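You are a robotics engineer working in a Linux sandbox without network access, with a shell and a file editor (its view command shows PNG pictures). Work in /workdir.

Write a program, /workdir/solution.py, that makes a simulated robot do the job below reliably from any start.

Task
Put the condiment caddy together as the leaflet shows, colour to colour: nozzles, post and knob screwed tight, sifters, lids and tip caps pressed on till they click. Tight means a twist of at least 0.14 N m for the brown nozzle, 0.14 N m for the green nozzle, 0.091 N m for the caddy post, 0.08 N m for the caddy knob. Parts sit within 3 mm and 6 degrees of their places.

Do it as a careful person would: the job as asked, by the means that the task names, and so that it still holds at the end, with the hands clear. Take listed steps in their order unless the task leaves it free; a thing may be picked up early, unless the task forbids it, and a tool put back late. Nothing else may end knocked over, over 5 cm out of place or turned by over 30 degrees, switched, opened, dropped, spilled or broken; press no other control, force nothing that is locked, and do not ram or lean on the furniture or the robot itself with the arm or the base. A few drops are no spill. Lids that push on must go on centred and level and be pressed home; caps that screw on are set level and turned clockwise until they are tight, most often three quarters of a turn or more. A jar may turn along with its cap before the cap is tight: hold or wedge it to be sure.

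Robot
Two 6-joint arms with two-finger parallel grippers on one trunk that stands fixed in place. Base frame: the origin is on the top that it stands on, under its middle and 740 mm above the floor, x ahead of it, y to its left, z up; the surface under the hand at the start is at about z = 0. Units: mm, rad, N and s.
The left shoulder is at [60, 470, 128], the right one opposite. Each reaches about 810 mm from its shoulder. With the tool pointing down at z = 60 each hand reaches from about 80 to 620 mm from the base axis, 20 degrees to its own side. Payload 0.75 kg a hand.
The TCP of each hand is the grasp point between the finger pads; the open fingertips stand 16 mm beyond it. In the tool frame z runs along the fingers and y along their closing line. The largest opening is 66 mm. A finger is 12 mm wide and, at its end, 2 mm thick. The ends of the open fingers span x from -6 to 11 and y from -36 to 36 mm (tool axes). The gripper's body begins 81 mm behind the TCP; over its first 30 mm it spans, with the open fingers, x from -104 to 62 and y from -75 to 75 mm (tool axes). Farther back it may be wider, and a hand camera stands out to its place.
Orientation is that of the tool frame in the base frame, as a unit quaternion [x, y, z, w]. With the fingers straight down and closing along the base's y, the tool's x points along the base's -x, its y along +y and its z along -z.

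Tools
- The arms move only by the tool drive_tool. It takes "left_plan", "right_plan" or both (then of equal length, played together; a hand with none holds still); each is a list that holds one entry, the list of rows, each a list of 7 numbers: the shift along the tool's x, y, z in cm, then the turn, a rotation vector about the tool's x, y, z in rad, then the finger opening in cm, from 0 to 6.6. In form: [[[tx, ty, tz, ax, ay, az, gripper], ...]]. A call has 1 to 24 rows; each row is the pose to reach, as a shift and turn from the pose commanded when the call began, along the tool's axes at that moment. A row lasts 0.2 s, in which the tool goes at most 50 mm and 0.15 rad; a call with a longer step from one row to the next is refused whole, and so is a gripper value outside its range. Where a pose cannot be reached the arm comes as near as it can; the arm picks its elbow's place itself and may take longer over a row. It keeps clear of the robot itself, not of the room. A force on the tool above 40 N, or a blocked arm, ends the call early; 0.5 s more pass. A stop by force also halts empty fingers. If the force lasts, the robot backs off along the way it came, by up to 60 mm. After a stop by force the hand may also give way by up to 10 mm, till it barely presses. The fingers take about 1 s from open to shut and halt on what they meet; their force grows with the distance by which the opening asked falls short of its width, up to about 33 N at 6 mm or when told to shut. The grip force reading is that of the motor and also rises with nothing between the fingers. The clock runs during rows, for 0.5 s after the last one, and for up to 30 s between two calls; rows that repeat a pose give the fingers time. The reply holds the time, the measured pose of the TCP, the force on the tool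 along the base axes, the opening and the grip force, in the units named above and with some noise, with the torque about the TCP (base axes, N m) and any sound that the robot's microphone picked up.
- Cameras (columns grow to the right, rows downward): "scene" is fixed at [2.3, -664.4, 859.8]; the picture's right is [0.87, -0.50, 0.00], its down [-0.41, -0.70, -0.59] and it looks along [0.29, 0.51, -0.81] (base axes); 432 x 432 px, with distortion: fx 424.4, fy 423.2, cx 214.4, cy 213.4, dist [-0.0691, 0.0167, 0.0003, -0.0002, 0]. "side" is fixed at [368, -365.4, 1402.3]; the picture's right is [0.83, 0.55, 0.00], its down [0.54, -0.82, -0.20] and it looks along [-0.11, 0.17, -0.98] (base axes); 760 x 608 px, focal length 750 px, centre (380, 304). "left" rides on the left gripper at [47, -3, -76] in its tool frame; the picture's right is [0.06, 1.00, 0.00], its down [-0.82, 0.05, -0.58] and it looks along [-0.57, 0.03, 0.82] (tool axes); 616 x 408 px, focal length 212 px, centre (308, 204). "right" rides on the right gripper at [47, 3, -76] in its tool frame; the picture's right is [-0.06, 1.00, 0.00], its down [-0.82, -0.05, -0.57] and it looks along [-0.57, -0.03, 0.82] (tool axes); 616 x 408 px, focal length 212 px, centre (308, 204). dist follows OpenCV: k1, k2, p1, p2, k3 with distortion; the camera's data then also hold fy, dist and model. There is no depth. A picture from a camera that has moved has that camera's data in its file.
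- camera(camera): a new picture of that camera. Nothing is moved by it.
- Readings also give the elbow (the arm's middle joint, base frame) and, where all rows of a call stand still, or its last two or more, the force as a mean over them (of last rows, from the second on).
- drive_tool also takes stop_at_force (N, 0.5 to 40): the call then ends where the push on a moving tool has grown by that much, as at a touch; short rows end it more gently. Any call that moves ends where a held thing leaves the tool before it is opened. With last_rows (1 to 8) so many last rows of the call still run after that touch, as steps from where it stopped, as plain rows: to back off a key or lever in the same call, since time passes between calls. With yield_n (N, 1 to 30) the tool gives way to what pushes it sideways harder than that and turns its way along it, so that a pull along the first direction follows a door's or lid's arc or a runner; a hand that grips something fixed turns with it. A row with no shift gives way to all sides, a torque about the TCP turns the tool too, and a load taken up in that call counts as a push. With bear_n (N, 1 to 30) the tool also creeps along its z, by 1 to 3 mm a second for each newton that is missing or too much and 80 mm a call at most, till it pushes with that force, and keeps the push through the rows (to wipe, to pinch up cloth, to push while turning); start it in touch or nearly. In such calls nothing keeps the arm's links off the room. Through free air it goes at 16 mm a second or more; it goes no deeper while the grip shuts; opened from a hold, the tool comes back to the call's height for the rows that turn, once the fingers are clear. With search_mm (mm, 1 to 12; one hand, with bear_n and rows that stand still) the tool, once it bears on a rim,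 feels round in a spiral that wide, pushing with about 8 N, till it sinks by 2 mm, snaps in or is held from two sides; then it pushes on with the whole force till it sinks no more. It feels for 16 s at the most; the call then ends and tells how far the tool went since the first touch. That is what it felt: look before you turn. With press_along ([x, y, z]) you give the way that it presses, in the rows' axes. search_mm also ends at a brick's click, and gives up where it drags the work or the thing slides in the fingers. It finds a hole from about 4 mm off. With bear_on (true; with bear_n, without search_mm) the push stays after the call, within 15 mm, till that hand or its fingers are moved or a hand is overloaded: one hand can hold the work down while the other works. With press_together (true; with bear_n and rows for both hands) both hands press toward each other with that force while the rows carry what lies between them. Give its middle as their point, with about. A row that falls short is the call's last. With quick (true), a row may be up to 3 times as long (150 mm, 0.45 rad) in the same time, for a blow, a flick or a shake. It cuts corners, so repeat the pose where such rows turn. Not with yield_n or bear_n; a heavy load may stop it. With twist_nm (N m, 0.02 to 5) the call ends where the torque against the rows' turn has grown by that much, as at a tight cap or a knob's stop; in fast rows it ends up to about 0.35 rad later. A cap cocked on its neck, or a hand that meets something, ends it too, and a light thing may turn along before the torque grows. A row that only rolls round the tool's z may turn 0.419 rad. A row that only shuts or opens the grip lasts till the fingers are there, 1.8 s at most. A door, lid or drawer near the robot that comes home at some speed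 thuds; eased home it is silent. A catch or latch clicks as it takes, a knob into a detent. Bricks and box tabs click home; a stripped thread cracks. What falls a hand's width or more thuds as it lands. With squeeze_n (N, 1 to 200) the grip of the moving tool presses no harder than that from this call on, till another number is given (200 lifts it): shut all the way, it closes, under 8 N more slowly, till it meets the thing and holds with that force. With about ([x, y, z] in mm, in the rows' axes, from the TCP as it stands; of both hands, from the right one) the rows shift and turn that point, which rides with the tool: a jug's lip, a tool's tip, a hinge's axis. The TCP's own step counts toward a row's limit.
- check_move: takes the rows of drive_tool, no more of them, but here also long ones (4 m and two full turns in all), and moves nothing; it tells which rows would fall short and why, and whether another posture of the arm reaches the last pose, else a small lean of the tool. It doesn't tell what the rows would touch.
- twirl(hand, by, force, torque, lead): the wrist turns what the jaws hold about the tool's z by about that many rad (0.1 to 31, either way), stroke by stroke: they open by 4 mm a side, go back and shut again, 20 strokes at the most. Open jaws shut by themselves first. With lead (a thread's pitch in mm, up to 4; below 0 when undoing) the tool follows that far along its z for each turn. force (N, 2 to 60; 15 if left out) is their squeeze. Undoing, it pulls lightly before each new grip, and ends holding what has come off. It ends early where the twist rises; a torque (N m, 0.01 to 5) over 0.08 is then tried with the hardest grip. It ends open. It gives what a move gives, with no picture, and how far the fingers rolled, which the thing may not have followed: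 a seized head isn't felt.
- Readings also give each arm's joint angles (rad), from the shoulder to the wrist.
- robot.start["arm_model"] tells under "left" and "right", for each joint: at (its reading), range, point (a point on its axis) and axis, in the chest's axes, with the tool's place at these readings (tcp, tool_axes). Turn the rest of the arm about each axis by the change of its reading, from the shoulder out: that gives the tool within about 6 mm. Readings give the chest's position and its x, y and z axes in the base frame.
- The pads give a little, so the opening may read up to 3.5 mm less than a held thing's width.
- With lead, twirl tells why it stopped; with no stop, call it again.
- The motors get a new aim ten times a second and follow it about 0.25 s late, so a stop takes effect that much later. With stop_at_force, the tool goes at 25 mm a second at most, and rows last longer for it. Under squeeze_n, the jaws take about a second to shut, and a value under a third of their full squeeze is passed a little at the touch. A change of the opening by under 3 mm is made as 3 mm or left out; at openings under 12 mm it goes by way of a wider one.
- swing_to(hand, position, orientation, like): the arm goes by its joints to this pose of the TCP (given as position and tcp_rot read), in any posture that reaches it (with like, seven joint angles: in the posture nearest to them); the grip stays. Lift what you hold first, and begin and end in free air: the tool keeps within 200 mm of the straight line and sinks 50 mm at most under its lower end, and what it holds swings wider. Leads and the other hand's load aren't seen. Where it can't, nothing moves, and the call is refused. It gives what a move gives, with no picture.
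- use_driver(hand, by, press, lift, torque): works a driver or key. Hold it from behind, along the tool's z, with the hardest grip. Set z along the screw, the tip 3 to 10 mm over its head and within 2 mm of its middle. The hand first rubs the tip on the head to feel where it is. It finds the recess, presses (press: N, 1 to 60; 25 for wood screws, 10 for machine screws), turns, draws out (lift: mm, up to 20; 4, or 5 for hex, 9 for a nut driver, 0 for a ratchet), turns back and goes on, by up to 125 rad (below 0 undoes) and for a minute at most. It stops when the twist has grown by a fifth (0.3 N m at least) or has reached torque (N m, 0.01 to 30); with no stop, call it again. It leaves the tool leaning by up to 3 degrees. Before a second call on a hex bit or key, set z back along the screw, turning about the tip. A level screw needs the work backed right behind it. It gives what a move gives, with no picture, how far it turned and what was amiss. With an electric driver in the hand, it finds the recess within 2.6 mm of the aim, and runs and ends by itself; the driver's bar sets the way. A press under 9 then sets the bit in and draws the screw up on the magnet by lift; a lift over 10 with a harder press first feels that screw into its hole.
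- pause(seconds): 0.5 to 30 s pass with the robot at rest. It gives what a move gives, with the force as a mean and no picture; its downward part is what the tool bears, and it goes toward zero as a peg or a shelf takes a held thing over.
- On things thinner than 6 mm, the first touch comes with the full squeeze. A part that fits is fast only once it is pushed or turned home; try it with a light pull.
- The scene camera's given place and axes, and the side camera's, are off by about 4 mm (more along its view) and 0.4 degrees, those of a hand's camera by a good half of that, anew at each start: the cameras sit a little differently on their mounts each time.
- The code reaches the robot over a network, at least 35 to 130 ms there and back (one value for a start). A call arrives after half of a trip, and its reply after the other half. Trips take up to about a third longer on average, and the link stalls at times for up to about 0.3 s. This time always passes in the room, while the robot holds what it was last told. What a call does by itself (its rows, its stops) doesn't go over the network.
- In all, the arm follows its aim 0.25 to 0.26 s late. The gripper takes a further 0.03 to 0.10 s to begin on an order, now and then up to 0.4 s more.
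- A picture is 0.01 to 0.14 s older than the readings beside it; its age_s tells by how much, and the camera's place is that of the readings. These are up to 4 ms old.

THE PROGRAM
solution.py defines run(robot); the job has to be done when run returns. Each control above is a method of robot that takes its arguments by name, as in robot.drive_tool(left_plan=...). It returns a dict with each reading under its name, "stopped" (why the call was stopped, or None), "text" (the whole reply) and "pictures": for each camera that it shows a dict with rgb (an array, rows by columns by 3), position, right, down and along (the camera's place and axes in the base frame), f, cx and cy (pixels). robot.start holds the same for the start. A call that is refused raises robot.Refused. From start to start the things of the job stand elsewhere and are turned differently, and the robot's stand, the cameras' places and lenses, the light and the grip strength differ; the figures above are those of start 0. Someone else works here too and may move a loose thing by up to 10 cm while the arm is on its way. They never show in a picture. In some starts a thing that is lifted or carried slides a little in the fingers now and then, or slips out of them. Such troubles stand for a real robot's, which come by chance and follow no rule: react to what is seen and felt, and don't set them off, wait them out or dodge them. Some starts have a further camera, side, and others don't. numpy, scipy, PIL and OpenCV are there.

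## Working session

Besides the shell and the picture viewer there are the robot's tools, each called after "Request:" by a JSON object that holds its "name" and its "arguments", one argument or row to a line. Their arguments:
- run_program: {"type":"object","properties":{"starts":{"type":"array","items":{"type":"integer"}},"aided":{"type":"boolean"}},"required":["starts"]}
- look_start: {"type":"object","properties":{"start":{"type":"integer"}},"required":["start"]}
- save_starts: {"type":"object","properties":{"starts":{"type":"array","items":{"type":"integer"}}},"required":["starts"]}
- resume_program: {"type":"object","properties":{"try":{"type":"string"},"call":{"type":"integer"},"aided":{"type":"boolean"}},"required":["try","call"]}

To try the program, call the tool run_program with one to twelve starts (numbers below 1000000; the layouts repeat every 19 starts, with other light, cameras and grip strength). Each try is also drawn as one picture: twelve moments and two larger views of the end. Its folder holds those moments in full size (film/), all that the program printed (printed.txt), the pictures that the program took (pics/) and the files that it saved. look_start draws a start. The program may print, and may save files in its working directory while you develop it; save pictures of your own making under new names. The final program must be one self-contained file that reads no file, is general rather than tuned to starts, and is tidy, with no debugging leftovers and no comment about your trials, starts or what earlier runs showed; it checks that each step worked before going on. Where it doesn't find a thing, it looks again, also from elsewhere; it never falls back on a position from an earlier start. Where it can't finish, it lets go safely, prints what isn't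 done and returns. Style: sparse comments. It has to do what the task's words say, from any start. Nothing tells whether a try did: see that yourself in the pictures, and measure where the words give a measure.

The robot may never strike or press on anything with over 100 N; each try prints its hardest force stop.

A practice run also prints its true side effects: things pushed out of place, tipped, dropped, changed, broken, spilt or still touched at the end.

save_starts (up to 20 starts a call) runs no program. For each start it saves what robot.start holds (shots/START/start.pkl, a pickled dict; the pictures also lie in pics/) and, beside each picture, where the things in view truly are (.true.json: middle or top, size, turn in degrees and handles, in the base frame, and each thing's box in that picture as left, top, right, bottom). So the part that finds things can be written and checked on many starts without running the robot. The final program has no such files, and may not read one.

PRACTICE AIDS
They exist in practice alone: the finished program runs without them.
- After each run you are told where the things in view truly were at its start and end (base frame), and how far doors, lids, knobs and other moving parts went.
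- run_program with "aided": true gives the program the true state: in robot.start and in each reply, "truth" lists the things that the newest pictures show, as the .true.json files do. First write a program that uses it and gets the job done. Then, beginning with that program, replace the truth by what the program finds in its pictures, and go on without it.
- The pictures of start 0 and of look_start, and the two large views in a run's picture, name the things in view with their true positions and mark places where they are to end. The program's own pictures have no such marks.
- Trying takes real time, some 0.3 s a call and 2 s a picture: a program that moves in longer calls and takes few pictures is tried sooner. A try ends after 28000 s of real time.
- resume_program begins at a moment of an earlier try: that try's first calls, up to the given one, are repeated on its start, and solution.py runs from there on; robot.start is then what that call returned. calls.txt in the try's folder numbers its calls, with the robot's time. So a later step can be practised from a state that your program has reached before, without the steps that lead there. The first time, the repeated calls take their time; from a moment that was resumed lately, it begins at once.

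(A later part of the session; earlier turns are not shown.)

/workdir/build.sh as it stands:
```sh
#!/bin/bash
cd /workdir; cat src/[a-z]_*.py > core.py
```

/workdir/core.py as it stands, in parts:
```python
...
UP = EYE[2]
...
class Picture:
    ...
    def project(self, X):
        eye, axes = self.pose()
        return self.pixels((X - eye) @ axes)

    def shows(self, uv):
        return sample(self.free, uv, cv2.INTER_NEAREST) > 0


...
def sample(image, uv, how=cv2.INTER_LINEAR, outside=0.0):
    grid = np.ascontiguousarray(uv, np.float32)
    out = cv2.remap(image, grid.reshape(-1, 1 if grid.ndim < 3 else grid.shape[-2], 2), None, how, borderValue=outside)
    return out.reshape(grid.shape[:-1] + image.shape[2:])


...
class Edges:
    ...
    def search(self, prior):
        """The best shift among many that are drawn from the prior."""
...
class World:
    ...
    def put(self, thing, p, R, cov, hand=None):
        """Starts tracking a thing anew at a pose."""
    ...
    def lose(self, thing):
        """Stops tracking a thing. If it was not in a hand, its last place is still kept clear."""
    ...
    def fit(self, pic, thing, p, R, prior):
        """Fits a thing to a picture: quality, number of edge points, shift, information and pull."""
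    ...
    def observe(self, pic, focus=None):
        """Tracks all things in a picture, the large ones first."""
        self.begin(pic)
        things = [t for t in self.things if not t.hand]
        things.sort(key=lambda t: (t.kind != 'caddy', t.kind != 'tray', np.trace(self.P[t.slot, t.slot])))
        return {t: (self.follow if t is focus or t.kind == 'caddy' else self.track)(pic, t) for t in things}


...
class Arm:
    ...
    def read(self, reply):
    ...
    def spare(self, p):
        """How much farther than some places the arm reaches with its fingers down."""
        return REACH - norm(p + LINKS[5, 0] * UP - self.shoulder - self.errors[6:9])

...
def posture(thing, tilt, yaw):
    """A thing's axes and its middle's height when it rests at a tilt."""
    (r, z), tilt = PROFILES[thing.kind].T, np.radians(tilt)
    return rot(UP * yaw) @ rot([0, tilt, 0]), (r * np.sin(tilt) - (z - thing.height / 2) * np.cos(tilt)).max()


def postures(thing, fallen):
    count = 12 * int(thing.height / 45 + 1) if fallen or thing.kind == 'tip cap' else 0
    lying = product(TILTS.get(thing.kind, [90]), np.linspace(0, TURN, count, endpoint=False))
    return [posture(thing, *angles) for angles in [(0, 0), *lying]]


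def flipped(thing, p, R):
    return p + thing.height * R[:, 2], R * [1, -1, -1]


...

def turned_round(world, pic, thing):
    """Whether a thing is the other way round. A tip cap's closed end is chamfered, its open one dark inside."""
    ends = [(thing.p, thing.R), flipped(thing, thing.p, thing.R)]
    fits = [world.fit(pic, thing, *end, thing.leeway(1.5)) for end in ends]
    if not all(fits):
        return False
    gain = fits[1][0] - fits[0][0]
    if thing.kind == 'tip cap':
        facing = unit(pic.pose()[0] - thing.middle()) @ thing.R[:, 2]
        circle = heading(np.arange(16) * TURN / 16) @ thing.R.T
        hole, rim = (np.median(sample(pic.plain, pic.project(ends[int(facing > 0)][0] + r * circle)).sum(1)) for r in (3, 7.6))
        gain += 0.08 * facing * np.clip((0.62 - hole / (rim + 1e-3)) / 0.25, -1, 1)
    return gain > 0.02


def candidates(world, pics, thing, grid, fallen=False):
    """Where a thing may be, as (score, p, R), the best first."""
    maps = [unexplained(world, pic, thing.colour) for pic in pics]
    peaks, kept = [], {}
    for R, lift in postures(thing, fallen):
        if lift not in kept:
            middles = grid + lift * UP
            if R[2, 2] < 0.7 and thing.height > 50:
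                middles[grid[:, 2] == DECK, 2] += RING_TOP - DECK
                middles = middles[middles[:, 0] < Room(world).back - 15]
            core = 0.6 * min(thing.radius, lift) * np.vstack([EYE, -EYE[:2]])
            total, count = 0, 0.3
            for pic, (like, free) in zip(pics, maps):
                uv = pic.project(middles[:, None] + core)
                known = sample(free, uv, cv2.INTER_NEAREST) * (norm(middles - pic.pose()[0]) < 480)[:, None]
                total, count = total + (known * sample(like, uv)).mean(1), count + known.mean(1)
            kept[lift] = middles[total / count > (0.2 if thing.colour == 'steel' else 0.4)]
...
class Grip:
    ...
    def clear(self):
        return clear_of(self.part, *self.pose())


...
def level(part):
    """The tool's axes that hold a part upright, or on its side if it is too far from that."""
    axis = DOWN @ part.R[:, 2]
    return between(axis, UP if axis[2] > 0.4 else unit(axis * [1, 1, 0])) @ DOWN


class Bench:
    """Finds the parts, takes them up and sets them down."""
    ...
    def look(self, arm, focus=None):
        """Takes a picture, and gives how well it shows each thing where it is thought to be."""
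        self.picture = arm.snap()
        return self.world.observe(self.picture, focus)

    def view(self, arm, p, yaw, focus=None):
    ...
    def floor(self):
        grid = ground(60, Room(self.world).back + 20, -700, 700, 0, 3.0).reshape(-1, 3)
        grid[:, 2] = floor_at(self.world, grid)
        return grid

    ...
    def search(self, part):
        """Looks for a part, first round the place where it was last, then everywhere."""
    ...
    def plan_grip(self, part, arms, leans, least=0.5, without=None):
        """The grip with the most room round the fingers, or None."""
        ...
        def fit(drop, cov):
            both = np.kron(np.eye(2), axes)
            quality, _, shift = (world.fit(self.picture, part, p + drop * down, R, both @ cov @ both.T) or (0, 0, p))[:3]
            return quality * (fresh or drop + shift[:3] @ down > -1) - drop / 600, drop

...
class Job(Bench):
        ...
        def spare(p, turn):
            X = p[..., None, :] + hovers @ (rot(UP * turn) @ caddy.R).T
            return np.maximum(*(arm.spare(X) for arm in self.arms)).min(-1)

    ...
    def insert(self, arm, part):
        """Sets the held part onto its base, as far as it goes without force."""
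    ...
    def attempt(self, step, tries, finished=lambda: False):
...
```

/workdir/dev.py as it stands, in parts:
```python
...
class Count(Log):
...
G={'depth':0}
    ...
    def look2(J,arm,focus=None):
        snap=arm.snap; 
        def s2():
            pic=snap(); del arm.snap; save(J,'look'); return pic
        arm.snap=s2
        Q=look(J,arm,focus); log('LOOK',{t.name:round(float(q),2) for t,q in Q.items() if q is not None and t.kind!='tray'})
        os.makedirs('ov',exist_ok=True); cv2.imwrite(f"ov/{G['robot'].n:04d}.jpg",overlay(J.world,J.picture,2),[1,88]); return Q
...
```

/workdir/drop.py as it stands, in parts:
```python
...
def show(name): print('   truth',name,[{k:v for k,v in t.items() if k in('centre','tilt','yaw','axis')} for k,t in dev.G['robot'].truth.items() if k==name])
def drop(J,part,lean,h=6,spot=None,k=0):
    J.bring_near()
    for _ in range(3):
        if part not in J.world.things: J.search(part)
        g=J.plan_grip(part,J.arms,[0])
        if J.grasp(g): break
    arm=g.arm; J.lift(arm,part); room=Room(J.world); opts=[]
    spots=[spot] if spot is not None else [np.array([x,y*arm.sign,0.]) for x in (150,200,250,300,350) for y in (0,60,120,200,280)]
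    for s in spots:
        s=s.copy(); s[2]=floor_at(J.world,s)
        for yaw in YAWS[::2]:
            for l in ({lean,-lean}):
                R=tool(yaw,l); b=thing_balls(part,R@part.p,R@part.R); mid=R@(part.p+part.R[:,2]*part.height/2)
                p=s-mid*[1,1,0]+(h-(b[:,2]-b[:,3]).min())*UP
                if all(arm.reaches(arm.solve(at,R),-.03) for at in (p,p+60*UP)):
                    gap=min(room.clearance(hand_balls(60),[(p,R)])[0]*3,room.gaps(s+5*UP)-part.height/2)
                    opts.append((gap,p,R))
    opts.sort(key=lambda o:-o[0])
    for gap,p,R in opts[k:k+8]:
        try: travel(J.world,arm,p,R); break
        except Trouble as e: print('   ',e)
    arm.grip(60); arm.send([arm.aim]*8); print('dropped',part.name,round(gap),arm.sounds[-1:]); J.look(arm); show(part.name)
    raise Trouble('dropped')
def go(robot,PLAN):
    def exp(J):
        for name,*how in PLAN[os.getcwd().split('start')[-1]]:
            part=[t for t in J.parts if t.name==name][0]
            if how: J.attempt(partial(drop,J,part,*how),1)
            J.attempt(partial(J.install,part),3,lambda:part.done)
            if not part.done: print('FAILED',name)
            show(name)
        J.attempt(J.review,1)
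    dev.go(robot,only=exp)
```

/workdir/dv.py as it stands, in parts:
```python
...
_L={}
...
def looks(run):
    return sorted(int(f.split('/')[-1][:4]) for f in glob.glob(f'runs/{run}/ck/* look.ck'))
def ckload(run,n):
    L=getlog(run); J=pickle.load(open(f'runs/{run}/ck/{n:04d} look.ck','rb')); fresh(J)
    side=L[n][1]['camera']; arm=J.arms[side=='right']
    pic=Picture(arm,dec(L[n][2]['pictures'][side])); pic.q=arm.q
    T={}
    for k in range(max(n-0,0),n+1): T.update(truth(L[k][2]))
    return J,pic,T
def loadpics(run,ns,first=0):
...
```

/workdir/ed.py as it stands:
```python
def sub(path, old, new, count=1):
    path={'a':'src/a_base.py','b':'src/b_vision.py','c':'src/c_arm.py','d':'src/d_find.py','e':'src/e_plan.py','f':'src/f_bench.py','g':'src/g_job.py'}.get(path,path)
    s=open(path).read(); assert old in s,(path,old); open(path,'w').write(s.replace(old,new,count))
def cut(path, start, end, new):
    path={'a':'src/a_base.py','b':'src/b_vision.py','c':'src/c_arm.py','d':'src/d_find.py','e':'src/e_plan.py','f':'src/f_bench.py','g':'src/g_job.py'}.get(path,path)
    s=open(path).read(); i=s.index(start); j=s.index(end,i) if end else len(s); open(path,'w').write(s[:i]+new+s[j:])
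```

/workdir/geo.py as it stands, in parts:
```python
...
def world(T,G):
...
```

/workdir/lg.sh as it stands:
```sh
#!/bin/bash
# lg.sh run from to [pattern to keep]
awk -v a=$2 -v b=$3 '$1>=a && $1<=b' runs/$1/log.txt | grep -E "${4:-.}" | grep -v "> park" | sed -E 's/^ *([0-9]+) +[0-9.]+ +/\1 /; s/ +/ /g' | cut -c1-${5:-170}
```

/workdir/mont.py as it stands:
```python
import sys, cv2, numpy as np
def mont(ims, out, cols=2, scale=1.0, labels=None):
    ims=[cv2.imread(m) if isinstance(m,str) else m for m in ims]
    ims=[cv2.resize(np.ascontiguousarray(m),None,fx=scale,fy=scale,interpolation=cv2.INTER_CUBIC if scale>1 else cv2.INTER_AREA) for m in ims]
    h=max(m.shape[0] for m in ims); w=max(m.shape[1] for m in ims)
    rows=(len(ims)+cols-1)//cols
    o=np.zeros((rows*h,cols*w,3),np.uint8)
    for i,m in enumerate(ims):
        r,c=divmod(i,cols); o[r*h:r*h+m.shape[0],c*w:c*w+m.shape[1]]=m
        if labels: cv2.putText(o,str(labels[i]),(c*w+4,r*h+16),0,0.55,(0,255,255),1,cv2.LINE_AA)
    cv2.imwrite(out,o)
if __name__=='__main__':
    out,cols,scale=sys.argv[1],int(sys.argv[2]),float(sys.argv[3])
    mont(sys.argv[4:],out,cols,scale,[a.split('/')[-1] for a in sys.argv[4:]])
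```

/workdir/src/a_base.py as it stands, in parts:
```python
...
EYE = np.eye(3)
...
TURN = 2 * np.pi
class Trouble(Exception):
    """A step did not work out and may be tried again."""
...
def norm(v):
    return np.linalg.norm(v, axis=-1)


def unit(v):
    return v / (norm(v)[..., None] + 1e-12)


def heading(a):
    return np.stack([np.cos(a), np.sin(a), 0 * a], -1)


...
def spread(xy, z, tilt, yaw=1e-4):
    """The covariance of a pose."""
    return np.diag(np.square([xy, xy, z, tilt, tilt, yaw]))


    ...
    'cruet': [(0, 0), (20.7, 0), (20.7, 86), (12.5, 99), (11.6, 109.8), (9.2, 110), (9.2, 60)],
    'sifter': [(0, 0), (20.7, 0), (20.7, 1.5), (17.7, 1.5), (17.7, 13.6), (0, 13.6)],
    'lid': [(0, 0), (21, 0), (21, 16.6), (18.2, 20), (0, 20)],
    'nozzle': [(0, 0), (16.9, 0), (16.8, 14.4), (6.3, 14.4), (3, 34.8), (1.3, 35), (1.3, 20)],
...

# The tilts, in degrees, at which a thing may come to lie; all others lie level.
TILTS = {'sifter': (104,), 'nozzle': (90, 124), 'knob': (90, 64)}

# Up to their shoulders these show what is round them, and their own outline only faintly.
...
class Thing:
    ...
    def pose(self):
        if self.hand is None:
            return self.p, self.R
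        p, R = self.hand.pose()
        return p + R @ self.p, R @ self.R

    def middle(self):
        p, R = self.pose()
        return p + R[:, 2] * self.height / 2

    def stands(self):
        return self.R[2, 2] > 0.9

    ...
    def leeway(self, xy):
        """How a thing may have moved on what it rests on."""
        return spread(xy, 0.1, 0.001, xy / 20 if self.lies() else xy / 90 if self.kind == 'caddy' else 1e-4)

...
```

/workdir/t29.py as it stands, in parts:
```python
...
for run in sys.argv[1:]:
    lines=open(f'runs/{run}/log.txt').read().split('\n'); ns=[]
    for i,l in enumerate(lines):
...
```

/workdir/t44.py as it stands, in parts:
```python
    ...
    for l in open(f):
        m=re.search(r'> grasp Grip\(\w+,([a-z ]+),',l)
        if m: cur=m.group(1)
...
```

```bash
cd /workdir && python3 - <<'E'
s=open('drop.py').read()
s=s.replace("def drop(J,part,lean,h=6,spot=None,k=0):","def drop(J,part,lean,h=6,pre=0,spot=None,k=0):")
s=s.replace("g=J.plan_grip(part,J.arms,[0])\n","g=J.plan_grip(part,J.arms,[pre,-pre]) or J.plan_grip(part,J.arms,[pre,-pre],-3)\n        if not g: raise Trouble('no grip for the test')\n")
s=s.replace("                if all(arm.reaches","                if pre and (R@part.R)[2,2]>-.2: continue\n                if all(arm.reaches")
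s=s.replace("def go(robot,PLAN):","class Enough(Exception): pass\ndef go(robot,PLAN,cap=330):\n    look=Bench.look\n    def look2(J,*a):\n        if dev.G['robot'].n>cap: raise Enough\n        return look(J,*a)\n    Bench.look=look2")
s=s.replace("""            J.attempt(partial(J.install,part),3,lambda:part.done)
""","""            if not(part.base is J.caddy or part.base.done):
                with suppress(Trouble):
                    J.search(part); arm=max(J.arms,key=lambda a:a.spare(part.p)); arm.opening=55
                    for z,yaw in ((90,0),(50,0),(50,1)): J.view(arm,part.p+z*UP,yaw,part)
                continue
            J.attempt(partial(J.install,part),2,lambda:part.done)
""")
open('drop.py','w').write(s)
E
cat > solution.py <<'E'
import sys; sys.path.insert(0,'/workdir')
import drop
PLAN={'32':[('post',.6)],'48':[('yellow shaker',),('yellow sifter',1.2,8,.5),('yellow lid',1.1,8,.5)],'33':[('brown cruet',),('brown nozzle',1.0)],
'67':[(n,1.25,35,.75) for n in ('blue lid','yellow sifter','grey lid','red lid','grey sifter','knob','red sifter','yellow lid')]}
def run(robot): drop.go(robot,PLAN)
E
```

```text
(no output)
```

Request:
{"name": "run_program", "arguments": {
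  "starts": [32,48,33,67],
  "aided": true
}}

```text
start 32: the program ran to its end; ended at 360 s after 227 calls; force stops 0; side effects: none; picture: runs/033_start32/film.png
truly, at the start (base frame, mm): condiment caddy middle [373.0, -148.0, 16.0], turned -90.0 degrees; blue salt shaker middle [424.0, 240.0, 38.0], turned -102.0 degrees; grey pepper shaker middle [424.0, -380.0, 38.0], turned -78.0 degrees; brown soy sauce cruet middle [431.0, -458.0, 59.0], turned 112.0 degrees; red chilli shaker middle [415.0, 169.0, 38.0], turned -113.0 degrees; yellow garlic shaker middle [350.0, -520.0, 38.0], turned -78.0 degrees; green vinegar cruet middle [424.0, 100.0, 59.0], turned -66.0 degrees; blue sifter middle [276.0, -380.0, 11.0], turned 90.0 degrees; blue shaker lid middle [291.0, 107.0, 14.0], turned 84.0 degrees; grey sifter middle [347.0, 20.0, 11.0], turned -89.0 degrees; grey shaker lid middle [350.0, -310.0, 14.0], turned 90.0 degrees; brown nozzle middle [322.0, 168.0, 22.0], turned 15.0 degrees; brown tip cap middle [255.0, -423.0, 13.0], turned -96.0 degrees; red sifter middle [350.0, -450.0, 11.0], turned 90.0 degrees; red shaker lid middle [276.0, -310.0, 14.0], turned 90.0 degrees; yellow sifter middle [350.0, 100.0, 11.0], turned 90.0 degrees
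truly, at the end (base frame, mm): condiment caddy middle [372.0, -151.0, 16.0], turned -91.0 degrees; blue salt shaker middle [424.0, 240.0, 38.0], turned -102.0 degrees; grey pepper shaker middle [424.0, -380.0, 38.0], turned -78.0 degrees; brown soy sauce cruet middle [431.0, -458.0, 59.0], turned 112.0 degrees; red chilli shaker middle [415.0, 169.0, 38.0], turned -113.0 degrees; yellow garlic shaker middle [350.0, -520.0, 38.0], turned -78.0 degrees; green vinegar cruet middle [424.0, 100.0, 59.0], turned -66.0 degrees; blue sifter middle [276.0, -380.0, 11.0], turned 90.0 degrees; blue shaker lid middle [291.0, 107.0, 14.0], turned 84.0 degrees; grey sifter middle [347.0, 20.0, 11.0], turned -89.0 degrees; grey shaker lid middle [350.0, -310.0, 14.0], turned 90.0 degrees; brown nozzle middle [322.0, 168.0, 22.0], turned 15.0 degrees; brown tip cap middle [255.0, -423.0, 14.0], turned 160.0 degrees; red sifter middle [350.0, -450.0, 11.0], turned 90.0 degrees; red shaker lid middle [276.0, -310.0, 14.0], turned 90.0 degrees; yellow sifter middle [350.0, 100.0, 11.0], turned 90.0 degrees
missing after survey []
dropped post 48 []
   truth post []
Setback: dropped.
Setback: no clear way for the right arm.
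post seated; calls 107-225 t 358 off [ 0. -0.  0.]
   truth post []
cpu 51

start 48: the program ran to its end; ended at 121 s after 85 calls; force stops 0; side effects: none; picture: runs/033_start48/film.png
truly, at the start (base frame, mm): condiment caddy middle [292.0, 7.0, 16.0], turned -82.0 degrees; blue salt shaker middle [424.0, 390.0, 38.0], turned -102.0 degrees; grey pepper shaker middle [421.0, -217.0, 38.0], turned 0.0 degrees; brown soy sauce cruet middle [424.0, -300.0, 59.0], turned -114.0 degrees; red chilli shaker middle [396.0, 320.0, 38.0], turned -3.0 degrees; yellow garlic shaker middle [350.0, -370.0, 38.0], turned -78.0 degrees; green vinegar cruet middle [420.0, 185.0, 59.0], turned 136.0 degrees; blue sifter middle [276.0, -230.0, 11.0], turned 90.0 degrees; blue shaker lid middle [276.0, 250.0, 14.0], turned 90.0 degrees; grey sifter middle [276.0, 320.0, 11.0], turned 90.0 degrees; grey shaker lid middle [362.0, -151.0, 14.0], turned 24.0 degrees; brown nozzle middle [297.0, 167.0, 22.0], turned 103.0 degrees; brown tip cap middle [281.0, -284.0, 13.0], turned -82.0 degrees; red sifter middle [350.0, -300.0, 11.0], turned 90.0 degrees; red shaker lid middle [276.0, -160.0, 14.0], turned 90.0 degrees; yellow sifter middle [350.0, 250.0, 11.0], turned 90.0 degrees
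truly, at the end (base frame, mm): condiment caddy middle [292.0, 7.0, 16.0], turned -82.0 degrees; blue salt shaker middle [424.0, 390.0, 38.0], turned -102.0 degrees; grey pepper shaker middle [421.0, -217.0, 38.0], turned 0.0 degrees; brown soy sauce cruet middle [424.0, -300.0, 59.0], turned -114.0 degrees; red chilli shaker middle [396.0, 320.0, 38.0], turned -3.0 degrees; yellow garlic shaker middle [284.0, 66.0, 50.0], turned -78.0 degrees; green vinegar cruet middle [420.0, 185.0, 59.0], turned 136.0 degrees; blue sifter middle [276.0, -230.0, 11.0], turned 90.0 degrees; blue shaker lid middle [276.0, 250.0, 14.0], turned 90.0 degrees; grey sifter middle [276.0, 320.0, 11.0], turned 90.0 degrees; grey shaker lid middle [362.0, -151.0, 14.0], turned 24.0 degrees; brown nozzle middle [297.0, 167.0, 22.0], turned 103.0 degrees; brown tip cap middle [281.0, -284.0, 13.0], turned -82.0 degrees; red sifter middle [350.0, -300.0, 11.0], turned 90.0 degrees; red shaker lid middle [276.0, -160.0, 14.0], turned 90.0 degrees; yellow sifter middle [355.0, 250.0, 11.0], turned 75.0 degrees
missing after survey []
yellow shaker seated; calls 22-72 t 105 off [ 0.4 -0.3  0.1]
   truth yellow shaker [{'centre': [284.0, 66.0, 50.0], 'yaw': -78.0, 'tilt': 0}]
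Traceback (most recent call last):
  File "/workdir/dev.py", line 91, in go
    if callable(only): return only(J)
                              ~~~~^^^
  File "/workdir/drop.py", line 40, in exp
    if how: J.attempt(partial(drop,J,part,*how),1)
            ~~~~~~~~~^^^^^^^^^^^^^^^^^^^^^^^^^^^^^
  File "/workdir/core.py", line 2005, in attempt
    return step()
  File "/workdir/drop.py", line 28, in drop
    arm.grip(60); arm.send([arm.aim]*8); print('dropped',part.name,round(gap),arm.sounds[-1:]); J.look(arm); show(part.name)
                                                                         ^^^
UnboundLocalError: cannot access local variable 'gap' where it is not associated with a value
cpu 18

start 33: the program ran to its end; ended at 185 s after 120 calls; force stops 0; side effects: none; picture: runs/033_start33/film.png
truly, at the start (base frame, mm): condiment caddy middle [290.0, 73.0, 16.0], turned -87.0 degrees; blue salt shaker middle [374.0, 440.0, 38.0], turned -102.0 degrees; grey pepper shaker middle [363.0, -176.0, 38.0], turned -128.0 degrees; brown soy sauce cruet middle [374.0, -250.0, 59.0], turned -114.0 degrees; red chilli shaker middle [300.0, 370.0, 38.0], turned -78.0 degrees; yellow garlic shaker middle [300.0, -320.0, 38.0], turned -78.0 degrees; green vinegar cruet middle [378.0, 346.0, 59.0], turned -154.0 degrees; blue sifter middle [226.0, -180.0, 11.0], turned 90.0 degrees; blue shaker lid middle [226.0, 300.0, 14.0], turned 90.0 degrees; grey sifter middle [226.0, 370.0, 11.0], turned 90.0 degrees; grey shaker lid middle [300.0, -110.0, 14.0], turned 90.0 degrees; brown nozzle middle [299.0, 274.0, 22.0], turned -15.0 degrees; brown tip cap middle [226.0, -250.0, 17.0], turned 90.0 degrees; red sifter middle [300.0, -250.0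, 11.0], turned 90.0 degrees; red shaker lid middle [226.0, -110.0, 14.0], turned 90.0 degrees; yellow sifter middle [368.0, 229.0, 11.0], turned -101.0 degrees
truly, at the end (base frame, mm): condiment caddy middle [290.0, 73.0, 16.0], turned -87.0 degrees; blue salt shaker middle [374.0, 440.0, 38.0], turned -102.0 degrees; grey pepper shaker middle [363.0, -176.0, 38.0], turned -128.0 degrees; brown soy sauce cruet middle [344.0, 45.0, 71.0], turned -114.0 degrees; red chilli shaker middle [300.0, 370.0, 38.0], turned -78.0 degrees; yellow garlic shaker middle [300.0, -320.0, 38.0], turned -78.0 degrees; green vinegar cruet middle [378.0, 346.0, 59.0], turned -154.0 degrees; blue sifter middle [226.0, -180.0, 11.0], turned 90.0 degrees; blue shaker lid middle [226.0, 300.0, 14.0], turned 90.0 degrees; grey sifter middle [226.0, 370.0, 11.0], turned 90.0 degrees; grey shaker lid middle [300.0, -110.0, 14.0], turned 90.0 degrees; brown nozzle middle [137.0, 150.0, 12.0], turned 166.0 degrees; brown tip cap middle [226.0, -250.0, 17.0], turned 90.0 degrees; red sifter middle [300.0, -250.0, 11.0], turned 90.0 degrees; red shaker lid middle [226.0, -110.0, 14.0], turned 90.0 degrees; yellow sifter middle [368.0, 229.0, 11.0], turned -101.0 degrees
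missing after survey []
brown cruet seated; calls 22-81 t 110 off [ 0.3 -0.2  0. ]
   truth brown cruet [{'centre': [344.0, 45.0, 71.0], 'yaw': -114.0, 'tilt': 0}]
dropped brown nozzle 34 []
   truth brown nozzle [{'centre': [137.0, 150.0, 12.0], 'yaw': 166.0, 'tilt': 124}]
Setback: dropped.
Setback: no hand can get at the brown nozzle.
Setback: no hand can get at the brown nozzle.
FAILED brown nozzle
   truth brown nozzle [{'centre': [137.0, 150.0, 12.0], 'yaw': 166.0, 'tilt': 124}]
cpu 24

start 67: the program ran to its end; ended at 685 s after 332 calls; force stops 0; side effects: none; picture: runs/033_start67/film.png
truly, at the start (base frame, mm): condiment caddy middle [292.0, 7.0, 16.0], turned -82.0 degrees; blue salt shaker middle [424.0, 390.0, 38.0], turned -102.0 degrees; grey pepper shaker middle [421.0, -217.0, 38.0], turned 0.0 degrees; brown soy sauce cruet middle [424.0, -300.0, 59.0], turned -114.0 degrees; red chilli shaker middle [396.0, 320.0, 38.0], turned -3.0 degrees; yellow garlic shaker middle [350.0, -370.0, 38.0], turned -78.0 degrees; green vinegar cruet middle [420.0, 185.0, 59.0], turned 136.0 degrees; blue sifter middle [276.0, -230.0, 11.0], turned 90.0 degrees; blue shaker lid middle [276.0, 250.0, 14.0], turned 90.0 degrees; grey sifter middle [276.0, 320.0, 11.0], turned 90.0 degrees; grey shaker lid middle [362.0, -151.0, 14.0], turned 24.0 degrees; brown nozzle middle [297.0, 167.0, 22.0], turned 103.0 degrees; brown tip cap middle [281.0, -284.0, 13.0], turned -82.0 degrees; red sifter middle [350.0, -300.0, 11.0], turned 90.0 degrees; red shaker lid middle [276.0, -160.0, 14.0], turned 90.0 degrees; yellow sifter middle [350.0, 250.0, 11.0], turned 90.0 degrees
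truly, at the end (base frame, mm): condiment caddy middle [292.0, 7.0, 16.0], turned -82.0 degrees; blue salt shaker middle [425.0, 394.0, 38.0], turned -103.0 degrees; grey pepper shaker middle [421.0, -217.0, 38.0], turned 0.0 degrees; brown soy sauce cruet middle [430.0, -287.0, 59.0], turned -119.0 degrees; red chilli shaker middle [396.0, 324.0, 38.0], turned -3.0 degrees; yellow garlic shaker middle [350.0, -370.0, 38.0], turned -78.0 degrees; green vinegar cruet middle [419.0, 189.0, 59.0], turned 135.0 degrees; blue sifter middle [276.0, -230.0, 11.0], turned 90.0 degrees; blue shaker lid middle [199.0, 95.0, 10.0], turned -143.0 degrees; grey sifter middle [278.0, 326.0, 11.0], turned 89.0 degrees; grey shaker lid middle [301.0, -4.0, 34.0], turned -114.0 degrees; brown nozzle middle [296.0, 172.0, 22.0], turned 102.0 degrees; brown tip cap middle [281.0, -284.0, 14.0], turned -174.0 degrees; red sifter middle [373.0, -300.0, 11.0], turned 99.0 degrees; red shaker lid middle [300.0, -53.0, 31.0], turned -106.0 degrees; yellow sifter middle [377.0, 254.0, 11.0], turned 123.0 degrees
missing after survey []
dropped blue lid -5 []
   truth blue lid [{'centre': [219.0, 83.0, 18.0], 'yaw': -151.0, 'tilt': 145}]
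Setback: dropped.
Setback: the fingers did not close on the yellow sifter.
dropped grey lid -5 []
   truth grey lid [{'centre': [301.0, -4.0, 34.0], 'yaw': -114.0, 'tilt': 148}]
Setback: dropped.
dropped red lid -5 []
   truth red lid [{'centre': [300.0, -53.0, 31.0], 'yaw': -106.0, 'tilt': 161}]
Setback: dropped.
Setback: the grey sifter has slipped out.
dropped knob -11 []
   truth knob []
Setback: dropped.
Setback: the fingers did not close on the red sifter.
dropped yellow lid -5 []
Traceback (most recent call last):
  File "/workdir/dev.py", line 91, in go
    if callable(only): return only(J)
                              ~~~~^^^
  File "/workdir/drop.py", line 40, in exp
    if how: J.attempt(partial(drop,J,part,*how),1)
            ~~~~~~~~~^^^^^^^^^^^^^^^^^^^^^^^^^^^^^
  File "/workdir/core.py", line 2005, in attempt
    return step()
  File "/workdir/drop.py", line 28, in drop
    arm.grip(60); arm.send([arm.aim]*8); print('dropped',part.name,round(gap),arm.sounds[-1:]); J.look(arm); show(part.name)
                                                                                                ~~~~~~^^^^^
  File "/workdir/dev.py", line 58, in look2
    Q=look(J,arm,focus); log('LOOK',{t.name:round(float(q),2) for t,q in Q.items() if q is not None and t.kind!='tray'})
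  File "/workdir/drop.py", line 34, in look2
    if dev.G['robot'].n>cap: raise Enough
                             ^^^^^^^^^^^^
drop.Enough
cpu 105
```

```bash
cd /workdir && export OMP_NUM_THREADS=1 && ./lg.sh 033_start67 20 330 '> search|> adopt|> grasp' 90 | head -40; cat > t46.py <<'E'
from dv import *
run='033_start67'; crops=[]; lab=[]
for n in looks(run):
    if n<40: continue
    J,pic,T=ckload(run,n); eye=pic.pose()[0]
    for name in ('blue lid','yellow lid'):
        if name in T and T[name].get('tilt',0)>170 and norm(eye-T[name]['centre'])<230:
            X=np.array(T[name]['centre'],float); uv=pic.project(X)
            if not pic.shows(uv[None]).all(): continue
            s=int(34*212/((X-eye)@pic.pose()[1][:,2])); im=np.pad((pic.plain[...,::-1]*200).clip(0,255).astype(np.uint8),((s,s),(s,s),(0,0))); c=uv.astype(int)
            crops.append(cv2.resize(im[c[1]:c[1]+2*s,c[0]:c[0]+2*s],(250,250),interpolation=cv2.INTER_CUBIC)); lab.append(n)
mont(crops[:18],'v/a.png',6,1,lab)
E
python3 t46.py
```

```text
22 > adopt green cruet [423. 182. 4.] ..
22 > adopt brown cruet [ 423. -304. 4.] ..
22 > adopt yellow shaker [ 348. -373. 4.] ..
22 > adopt red shaker [399. 317. 4.] ..
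22 > adopt grey shaker [ 420. -220. 4.] ..
22 > adopt blue shaker [429. 389. 4.] ..
22 > adopt green nozzle [ 336. -238. 4.] ..
22 > adopt brown nozzle [300. 164. 4.] ..
22 > adopt knob [279. 389. 4.] ..
22 > adopt red sifter [ 348. -304. 4.] ..
22 > adopt grey sifter [279. 317. 4.] ..
22 > adopt blue sifter [ 276. -232. 4.] ..
22 > adopt yellow lid [354. 389. 4.] ..
22 > adopt red lid [ 276. -160. 4.] ..
22 > adopt blue lid [279. 248. 4.] ..
22 > adopt green tip cap [436.8 235.8 13.2] ..
22 > adopt brown tip cap [ 279. -298.5 13.2] ..
22 > adopt post [ 420. -166. 4.] ..
22 > adopt yellow sifter [351. 248. 4.] ..
22 > adopt grey lid [ 360. -160. 4.] ..
22 > grasp Grip(left,blue lid,yaw 0.00,lean 0.75,open 55.5)
41 > search blue lid
48 > adopt brown nozzle [297. 170. 4.] ..
61 > adopt blue lid [219. 73. 21.] ..
68 > grasp Grip(left,yellow sifter,yaw 0.00,lean 0.75,open 48.5)
80 > search yellow sifter
86 > adopt green cruet [423. 185. 4.] ..
86 > adopt green tip cap [436.8 238.8 13.2] ..
86 > adopt yellow sifter [381. 251. 4.] ..
92 > grasp Grip(right,grey lid,yaw -1.31,lean 0.75,open 55.5)
109 > search grey lid
130 > adopt grey lid [308.7 -9. 37. ] ..
136 > grasp Grip(right,red lid,yaw 0.26,lean 0.75,open 55.5)
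152 > search red lid
198 > adopt yellow lid [354. 392. 4.] ..
198 > adopt knob [282. 392. 4.] ..
198 > grasp Grip(left,grey sifter,yaw 0.00,lean 0.75,open 48.5)
211 > search grey sifter
217 > adopt grey sifter [282. 323. 4.] ..
223 > grasp Grip(left,knob,yaw 0.52,lean 0.75,open 48.5)
```

View /workdir/v/a.png

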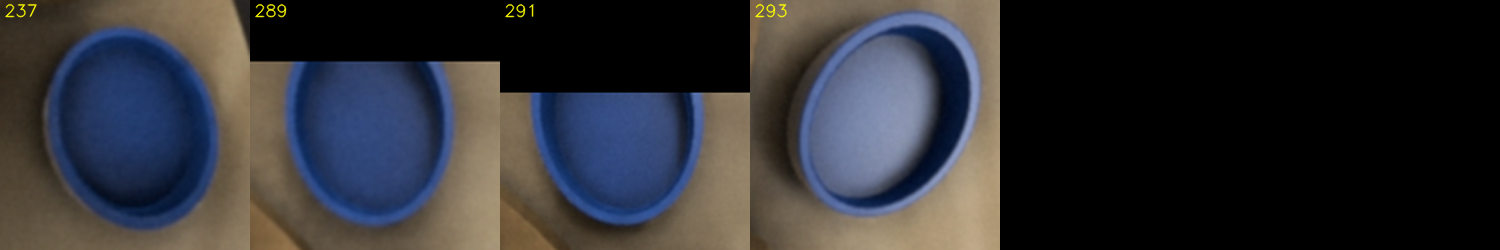

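```bash
cd /workdir && export OMP_NUM_THREADS=1 && python3 - <<'E'
from ed import *
sub('a',"'sifter': [(0, 0), (20.7, 0),","'sifter': [(0, 11.6), (14, 11.6), (14, 0), (20.7, 0),")
sub('a',"'lid': [(0, 0), (21, 0),","'lid': [(0, 17.5), (18.1, 17.5), (18.1, 0), (21, 0),")
sub('a',"""# The tilts, in degrees, at which a thing may come to lie; all others lie level.
TILTS = {'sifter': (104,), 'nozzle': (90, 124), 'knob': (90, 64)}
""","""# The tilts, in degrees, at which a fallen thing may come to rest; all others lie level.
TILTS = {'sifter': (104, 180), 'lid': (90, 180), 'nozzle': (90, 124), 'knob': (90, 64, 180)}
# Radii inside and outside of a thing's mouth; a percentile of the brightness inside, and its share that counts as dark.
MOUTHS = {'tip cap': (3, 7.6, 50, 0.62), 'lid': (16.5, 19.5, 25, 0.8), 'sifter': (12.4, 16, 25, 0.8), 'knob': (1.5, 7, 25, 0.7)}
""")
cut('d',"def postures(","def flipped(",'''def postures(thing, fallen):
    tilts = [0, *TILTS.get(thing.kind, [90])] if fallen or thing.kind == 'tip cap' else [0]
    yaws = np.linspace(0, TURN, 12 * int(thing.height / 45 + 1), endpoint=False)
    return [posture(thing, tilt, yaw) for tilt in tilts for yaw in (yaws if tilt % 180 else [0])]


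''')
cut('d',"def turned_round(","def candidates(",'''def turned_round(world, pic, thing):
    """Whether a thing is the other way round, by its outline and by the darkness in its mouth."""
    ends = [(thing.p, thing.R), flipped(thing, thing.p, thing.R)]
    fits = [world.fit(pic, thing, *end, thing.leeway(1.5)) for end in ends]
    if not all(fits) or fits[1][0] < 0.42:
        return False
    inside, outside, percentile, dark = MOUTHS[thing.kind]
    facing = unit(pic.pose()[0] - thing.middle()) @ thing.R[:, 2]
    circle = heading(np.arange(16) * TURN / 16) @ thing.R.T
    hole, rim = (sample(pic.plain, pic.project(ends[int(facing > 0)][0] + r * circle)).sum(1) for r in (inside, outside))
    hollow = np.clip((dark - np.percentile(hole, percentile) / (np.median(rim) + 1e-3)) / (0.66 - 0.66 * dark), -1, 1)
    DBG[:] = fits[0][0], fits[1][0], facing, np.percentile(hole, percentile) / (np.median(rim) + 1e-3)
    return fits[1][0] - fits[0][0] + 0.08 * facing * hollow > 0.02


DBG = []
''')
sub('d',"            if R[2, 2] < 0.7 and thing.height > 50:\n","            if abs(R[2, 2]) < 0.7 and thing.height > 50:\n")
E
./build.sh; cat > t47.py <<'E'
from dv import *
import re,collections
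D=collections.defaultdict(list)
for run in sys.argv[1:]:
    cur=None
    for l in open(f'runs/{run}/log.txt'):
        m=re.search(r'> grasp Grip\(\w+,([a-z ]+),',l)
        if m: cur=m.group(1)
        if '= grasp' in l or 'TROUBLE' in l: cur=None
        if cur and 'LOOK' in l and cur.split()[-1] in('lid','sifter','knob'):
            J,pic,T=ckload(run,int(l.split()[0])); b=[t for t in J.parts if t.name==cur][0]
            if not b.stands(): continue
            if (J.world.observe(pic,b)[b] or 0)<.42: continue
            r=turned_round(J.world,pic,b); a=list(core.DBG)
            J.world.put(b,*flipped(b,b.p,b.R),b.leeway(1.5)); back=turned_round(J.world,pic,b)
            D[b.kind].append((r,back,a[1]-a[0],a[3]))
    sys.modules['dv']._L.clear()
for k,v in D.items(): v=np.array(v,float); print(k,len(v),'false flips',v[:,0].sum(),'flips back',v[:,1].sum(),'gain',np.percentile(v[:,2],[0,50,90,100]),'ratio',np.percentile(v[:,3],[0,10,50,100]))
E
(python3 t47.py 031_start24 031_start49 031_start54 & python3 t47.py 031_start74 025_start21 025_start85; wait); cat > t48.py <<'E'
from dv import *
run='033_start67'
for n in (237,289,291,293):
    J,pic,T=ckload(run,n); b=[t for t in J.parts if t.name=='blue lid'][0]; J.world.put(b,[199,95,0],EYE,spread(3,.3,.002)); q=J.world.observe(pic,b)[b]
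    print(n,q,turned_round(J.world,pic,b),np.round(core.DBG,2))
J,pics=loadpics(run,(289,291,293)); b=[t for t in J.parts if t.name=='blue lid'][0]; J.world.lose(b); g=J.floor()
for s,p,R in candidates(J.world,pics,b,g[norm(g-[199,95,0])<200],True): print(round(s,2),p.round(),R[:,2].round(2))
E
python3 t48.py
```

```text
sifter 28 false flips 0.0 flips back 28.0 gain [-0.41 -0.37 -0.25  0.39] ratio [0.73 0.77 0.84 0.93]
lid 24 false flips 0.0 flips back 24.0 gain [-0.39 -0.23  0.23  0.33] ratio [0.75 0.82 0.97 1.28]
knob 6 false flips 0.0 flips back 6.0 gain [-0.43 -0.01  0.41  0.45] ratio [0.91 0.91 0.94 1.03]
sifter 34 false flips 0.0 flips back 34.0 gain [-0.44 -0.39 -0.3   0.4 ] ratio [0.8  0.83 0.89 0.95]
lid 32 false flips 0.0 flips back 32.0 gain [-0.37 -0.25 -0.13 -0.08] ratio [0.76 0.87 1.05 1.42]
knob 6 false flips 0.0 flips back 6.0 gain [-0.46  0.36  0.45  0.46] ratio [0.86 0.89 0.93 0.97]
237 0.5678302335540405 True [0.58 0.63 0.97 0.52]
289 0.6345057486872118 True [0.64 0.77 1.   0.37]
291 0.6592267400489839 True [0.66 0.82 0.99 0.  ]
293 0.488464604038632 True [0.51 0.59 0.93 0.45]
0.71 [201.  95.  20.] [ 0.  0. -1.]
0.43 [206.  83.  21.] [-0.5   0.87  0.  ]
0.42 [201.  92.   0.] [0. 0. 1.]
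0.41 [210.  87.  21.] [-0.87  0.5   0.  ]
0.4 [195.  94.  21.] [ 0.87 -0.5   0.  ]
0.39 [194.  92.  21.] [1. 0. 0.]
0.36 [195.  90.  21.] [0.87 0.5  0.  ]
```

```bash
cd /workdir; ls; wc -l src/*.py; grep -n "DBG" src/*.py; cat build.sh ed.py
```

```text
G.pkl
P0.pkl
P1.pkl
T0.pkl
__pycache__
build.sh
c1.pkl
c2.pkl
col.pkl
common.py
core.py
crop.py
dev.py
dev0.py
devsol.py
dj.py
drop.py
dv.py
ed.py
ex.py
exp008.py
geo.py
kin.py
lg.sh
mont.py
moved.py
moves.pkl
pics
runs
shots
solution.py
src
src_v1
src_v2
src_v3
start0
t1.py
t10.py
t11.py
t12.py
t13.py
t14.py
t15.py
t16.py
t17.py
t18.py
t19.py
t2.py
t20.py
t21.py
t22.py
t23.py
t24.py
t25.py
t26.py
t27.py
t28.py
t29.py
t3.py
t30.py
t31.py
t32.py
t33.py
t34.py
t35.py
t36.py
t37.py
t38.py
t39.py
t4.py
t40.py
t41.py
t42.py
t43.py
t44.py
t45.py
t46.py
t47.py
t48.py
t5.py
t6.py
t7.py
t8.py
t9.py
tw.py
v
  300 src/a_base.py
  328 src/b_vision.py
  206 src/c_arm.py
  255 src/d_find.py
  114 src/e_plan.py
  446 src/f_bench.py
  389 src/g_job.py
 2038 total
src/d_find.py:212:    DBG[:] = fits[0][0], fits[1][0], facing, np.percentile(hole, percentile) / (np.median(rim) + 1e-3)
src/d_find.py:216:DBG = []
#!/bin/bash
cd /workdir; cat src/[a-z]_*.py > core.py
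def sub(path, old, new, count=1):
    path={'a':'src/a_base.py','b':'src/b_vision.py','c':'src/c_arm.py','d':'src/d_find.py','e':'src/e_plan.py','f':'src/f_bench.py','g':'src/g_job.py'}.get(path,path)
    s=open(path).read(); assert old in s,(path,old); open(path,'w').write(s.replace(old,new,count))
def cut(path, start, end, new):
    path={'a':'src/a_base.py','b':'src/b_vision.py','c':'src/c_arm.py','d':'src/d_find.py','e':'src/e_plan.py','f':'src/f_bench.py','g':'src/g_job.py'}.get(path,path)
    s=open(path).read(); i=s.index(start); j=s.index(end,i) if end else len(s); open(path,'w').write(s[:i]+new+s[j:])
```

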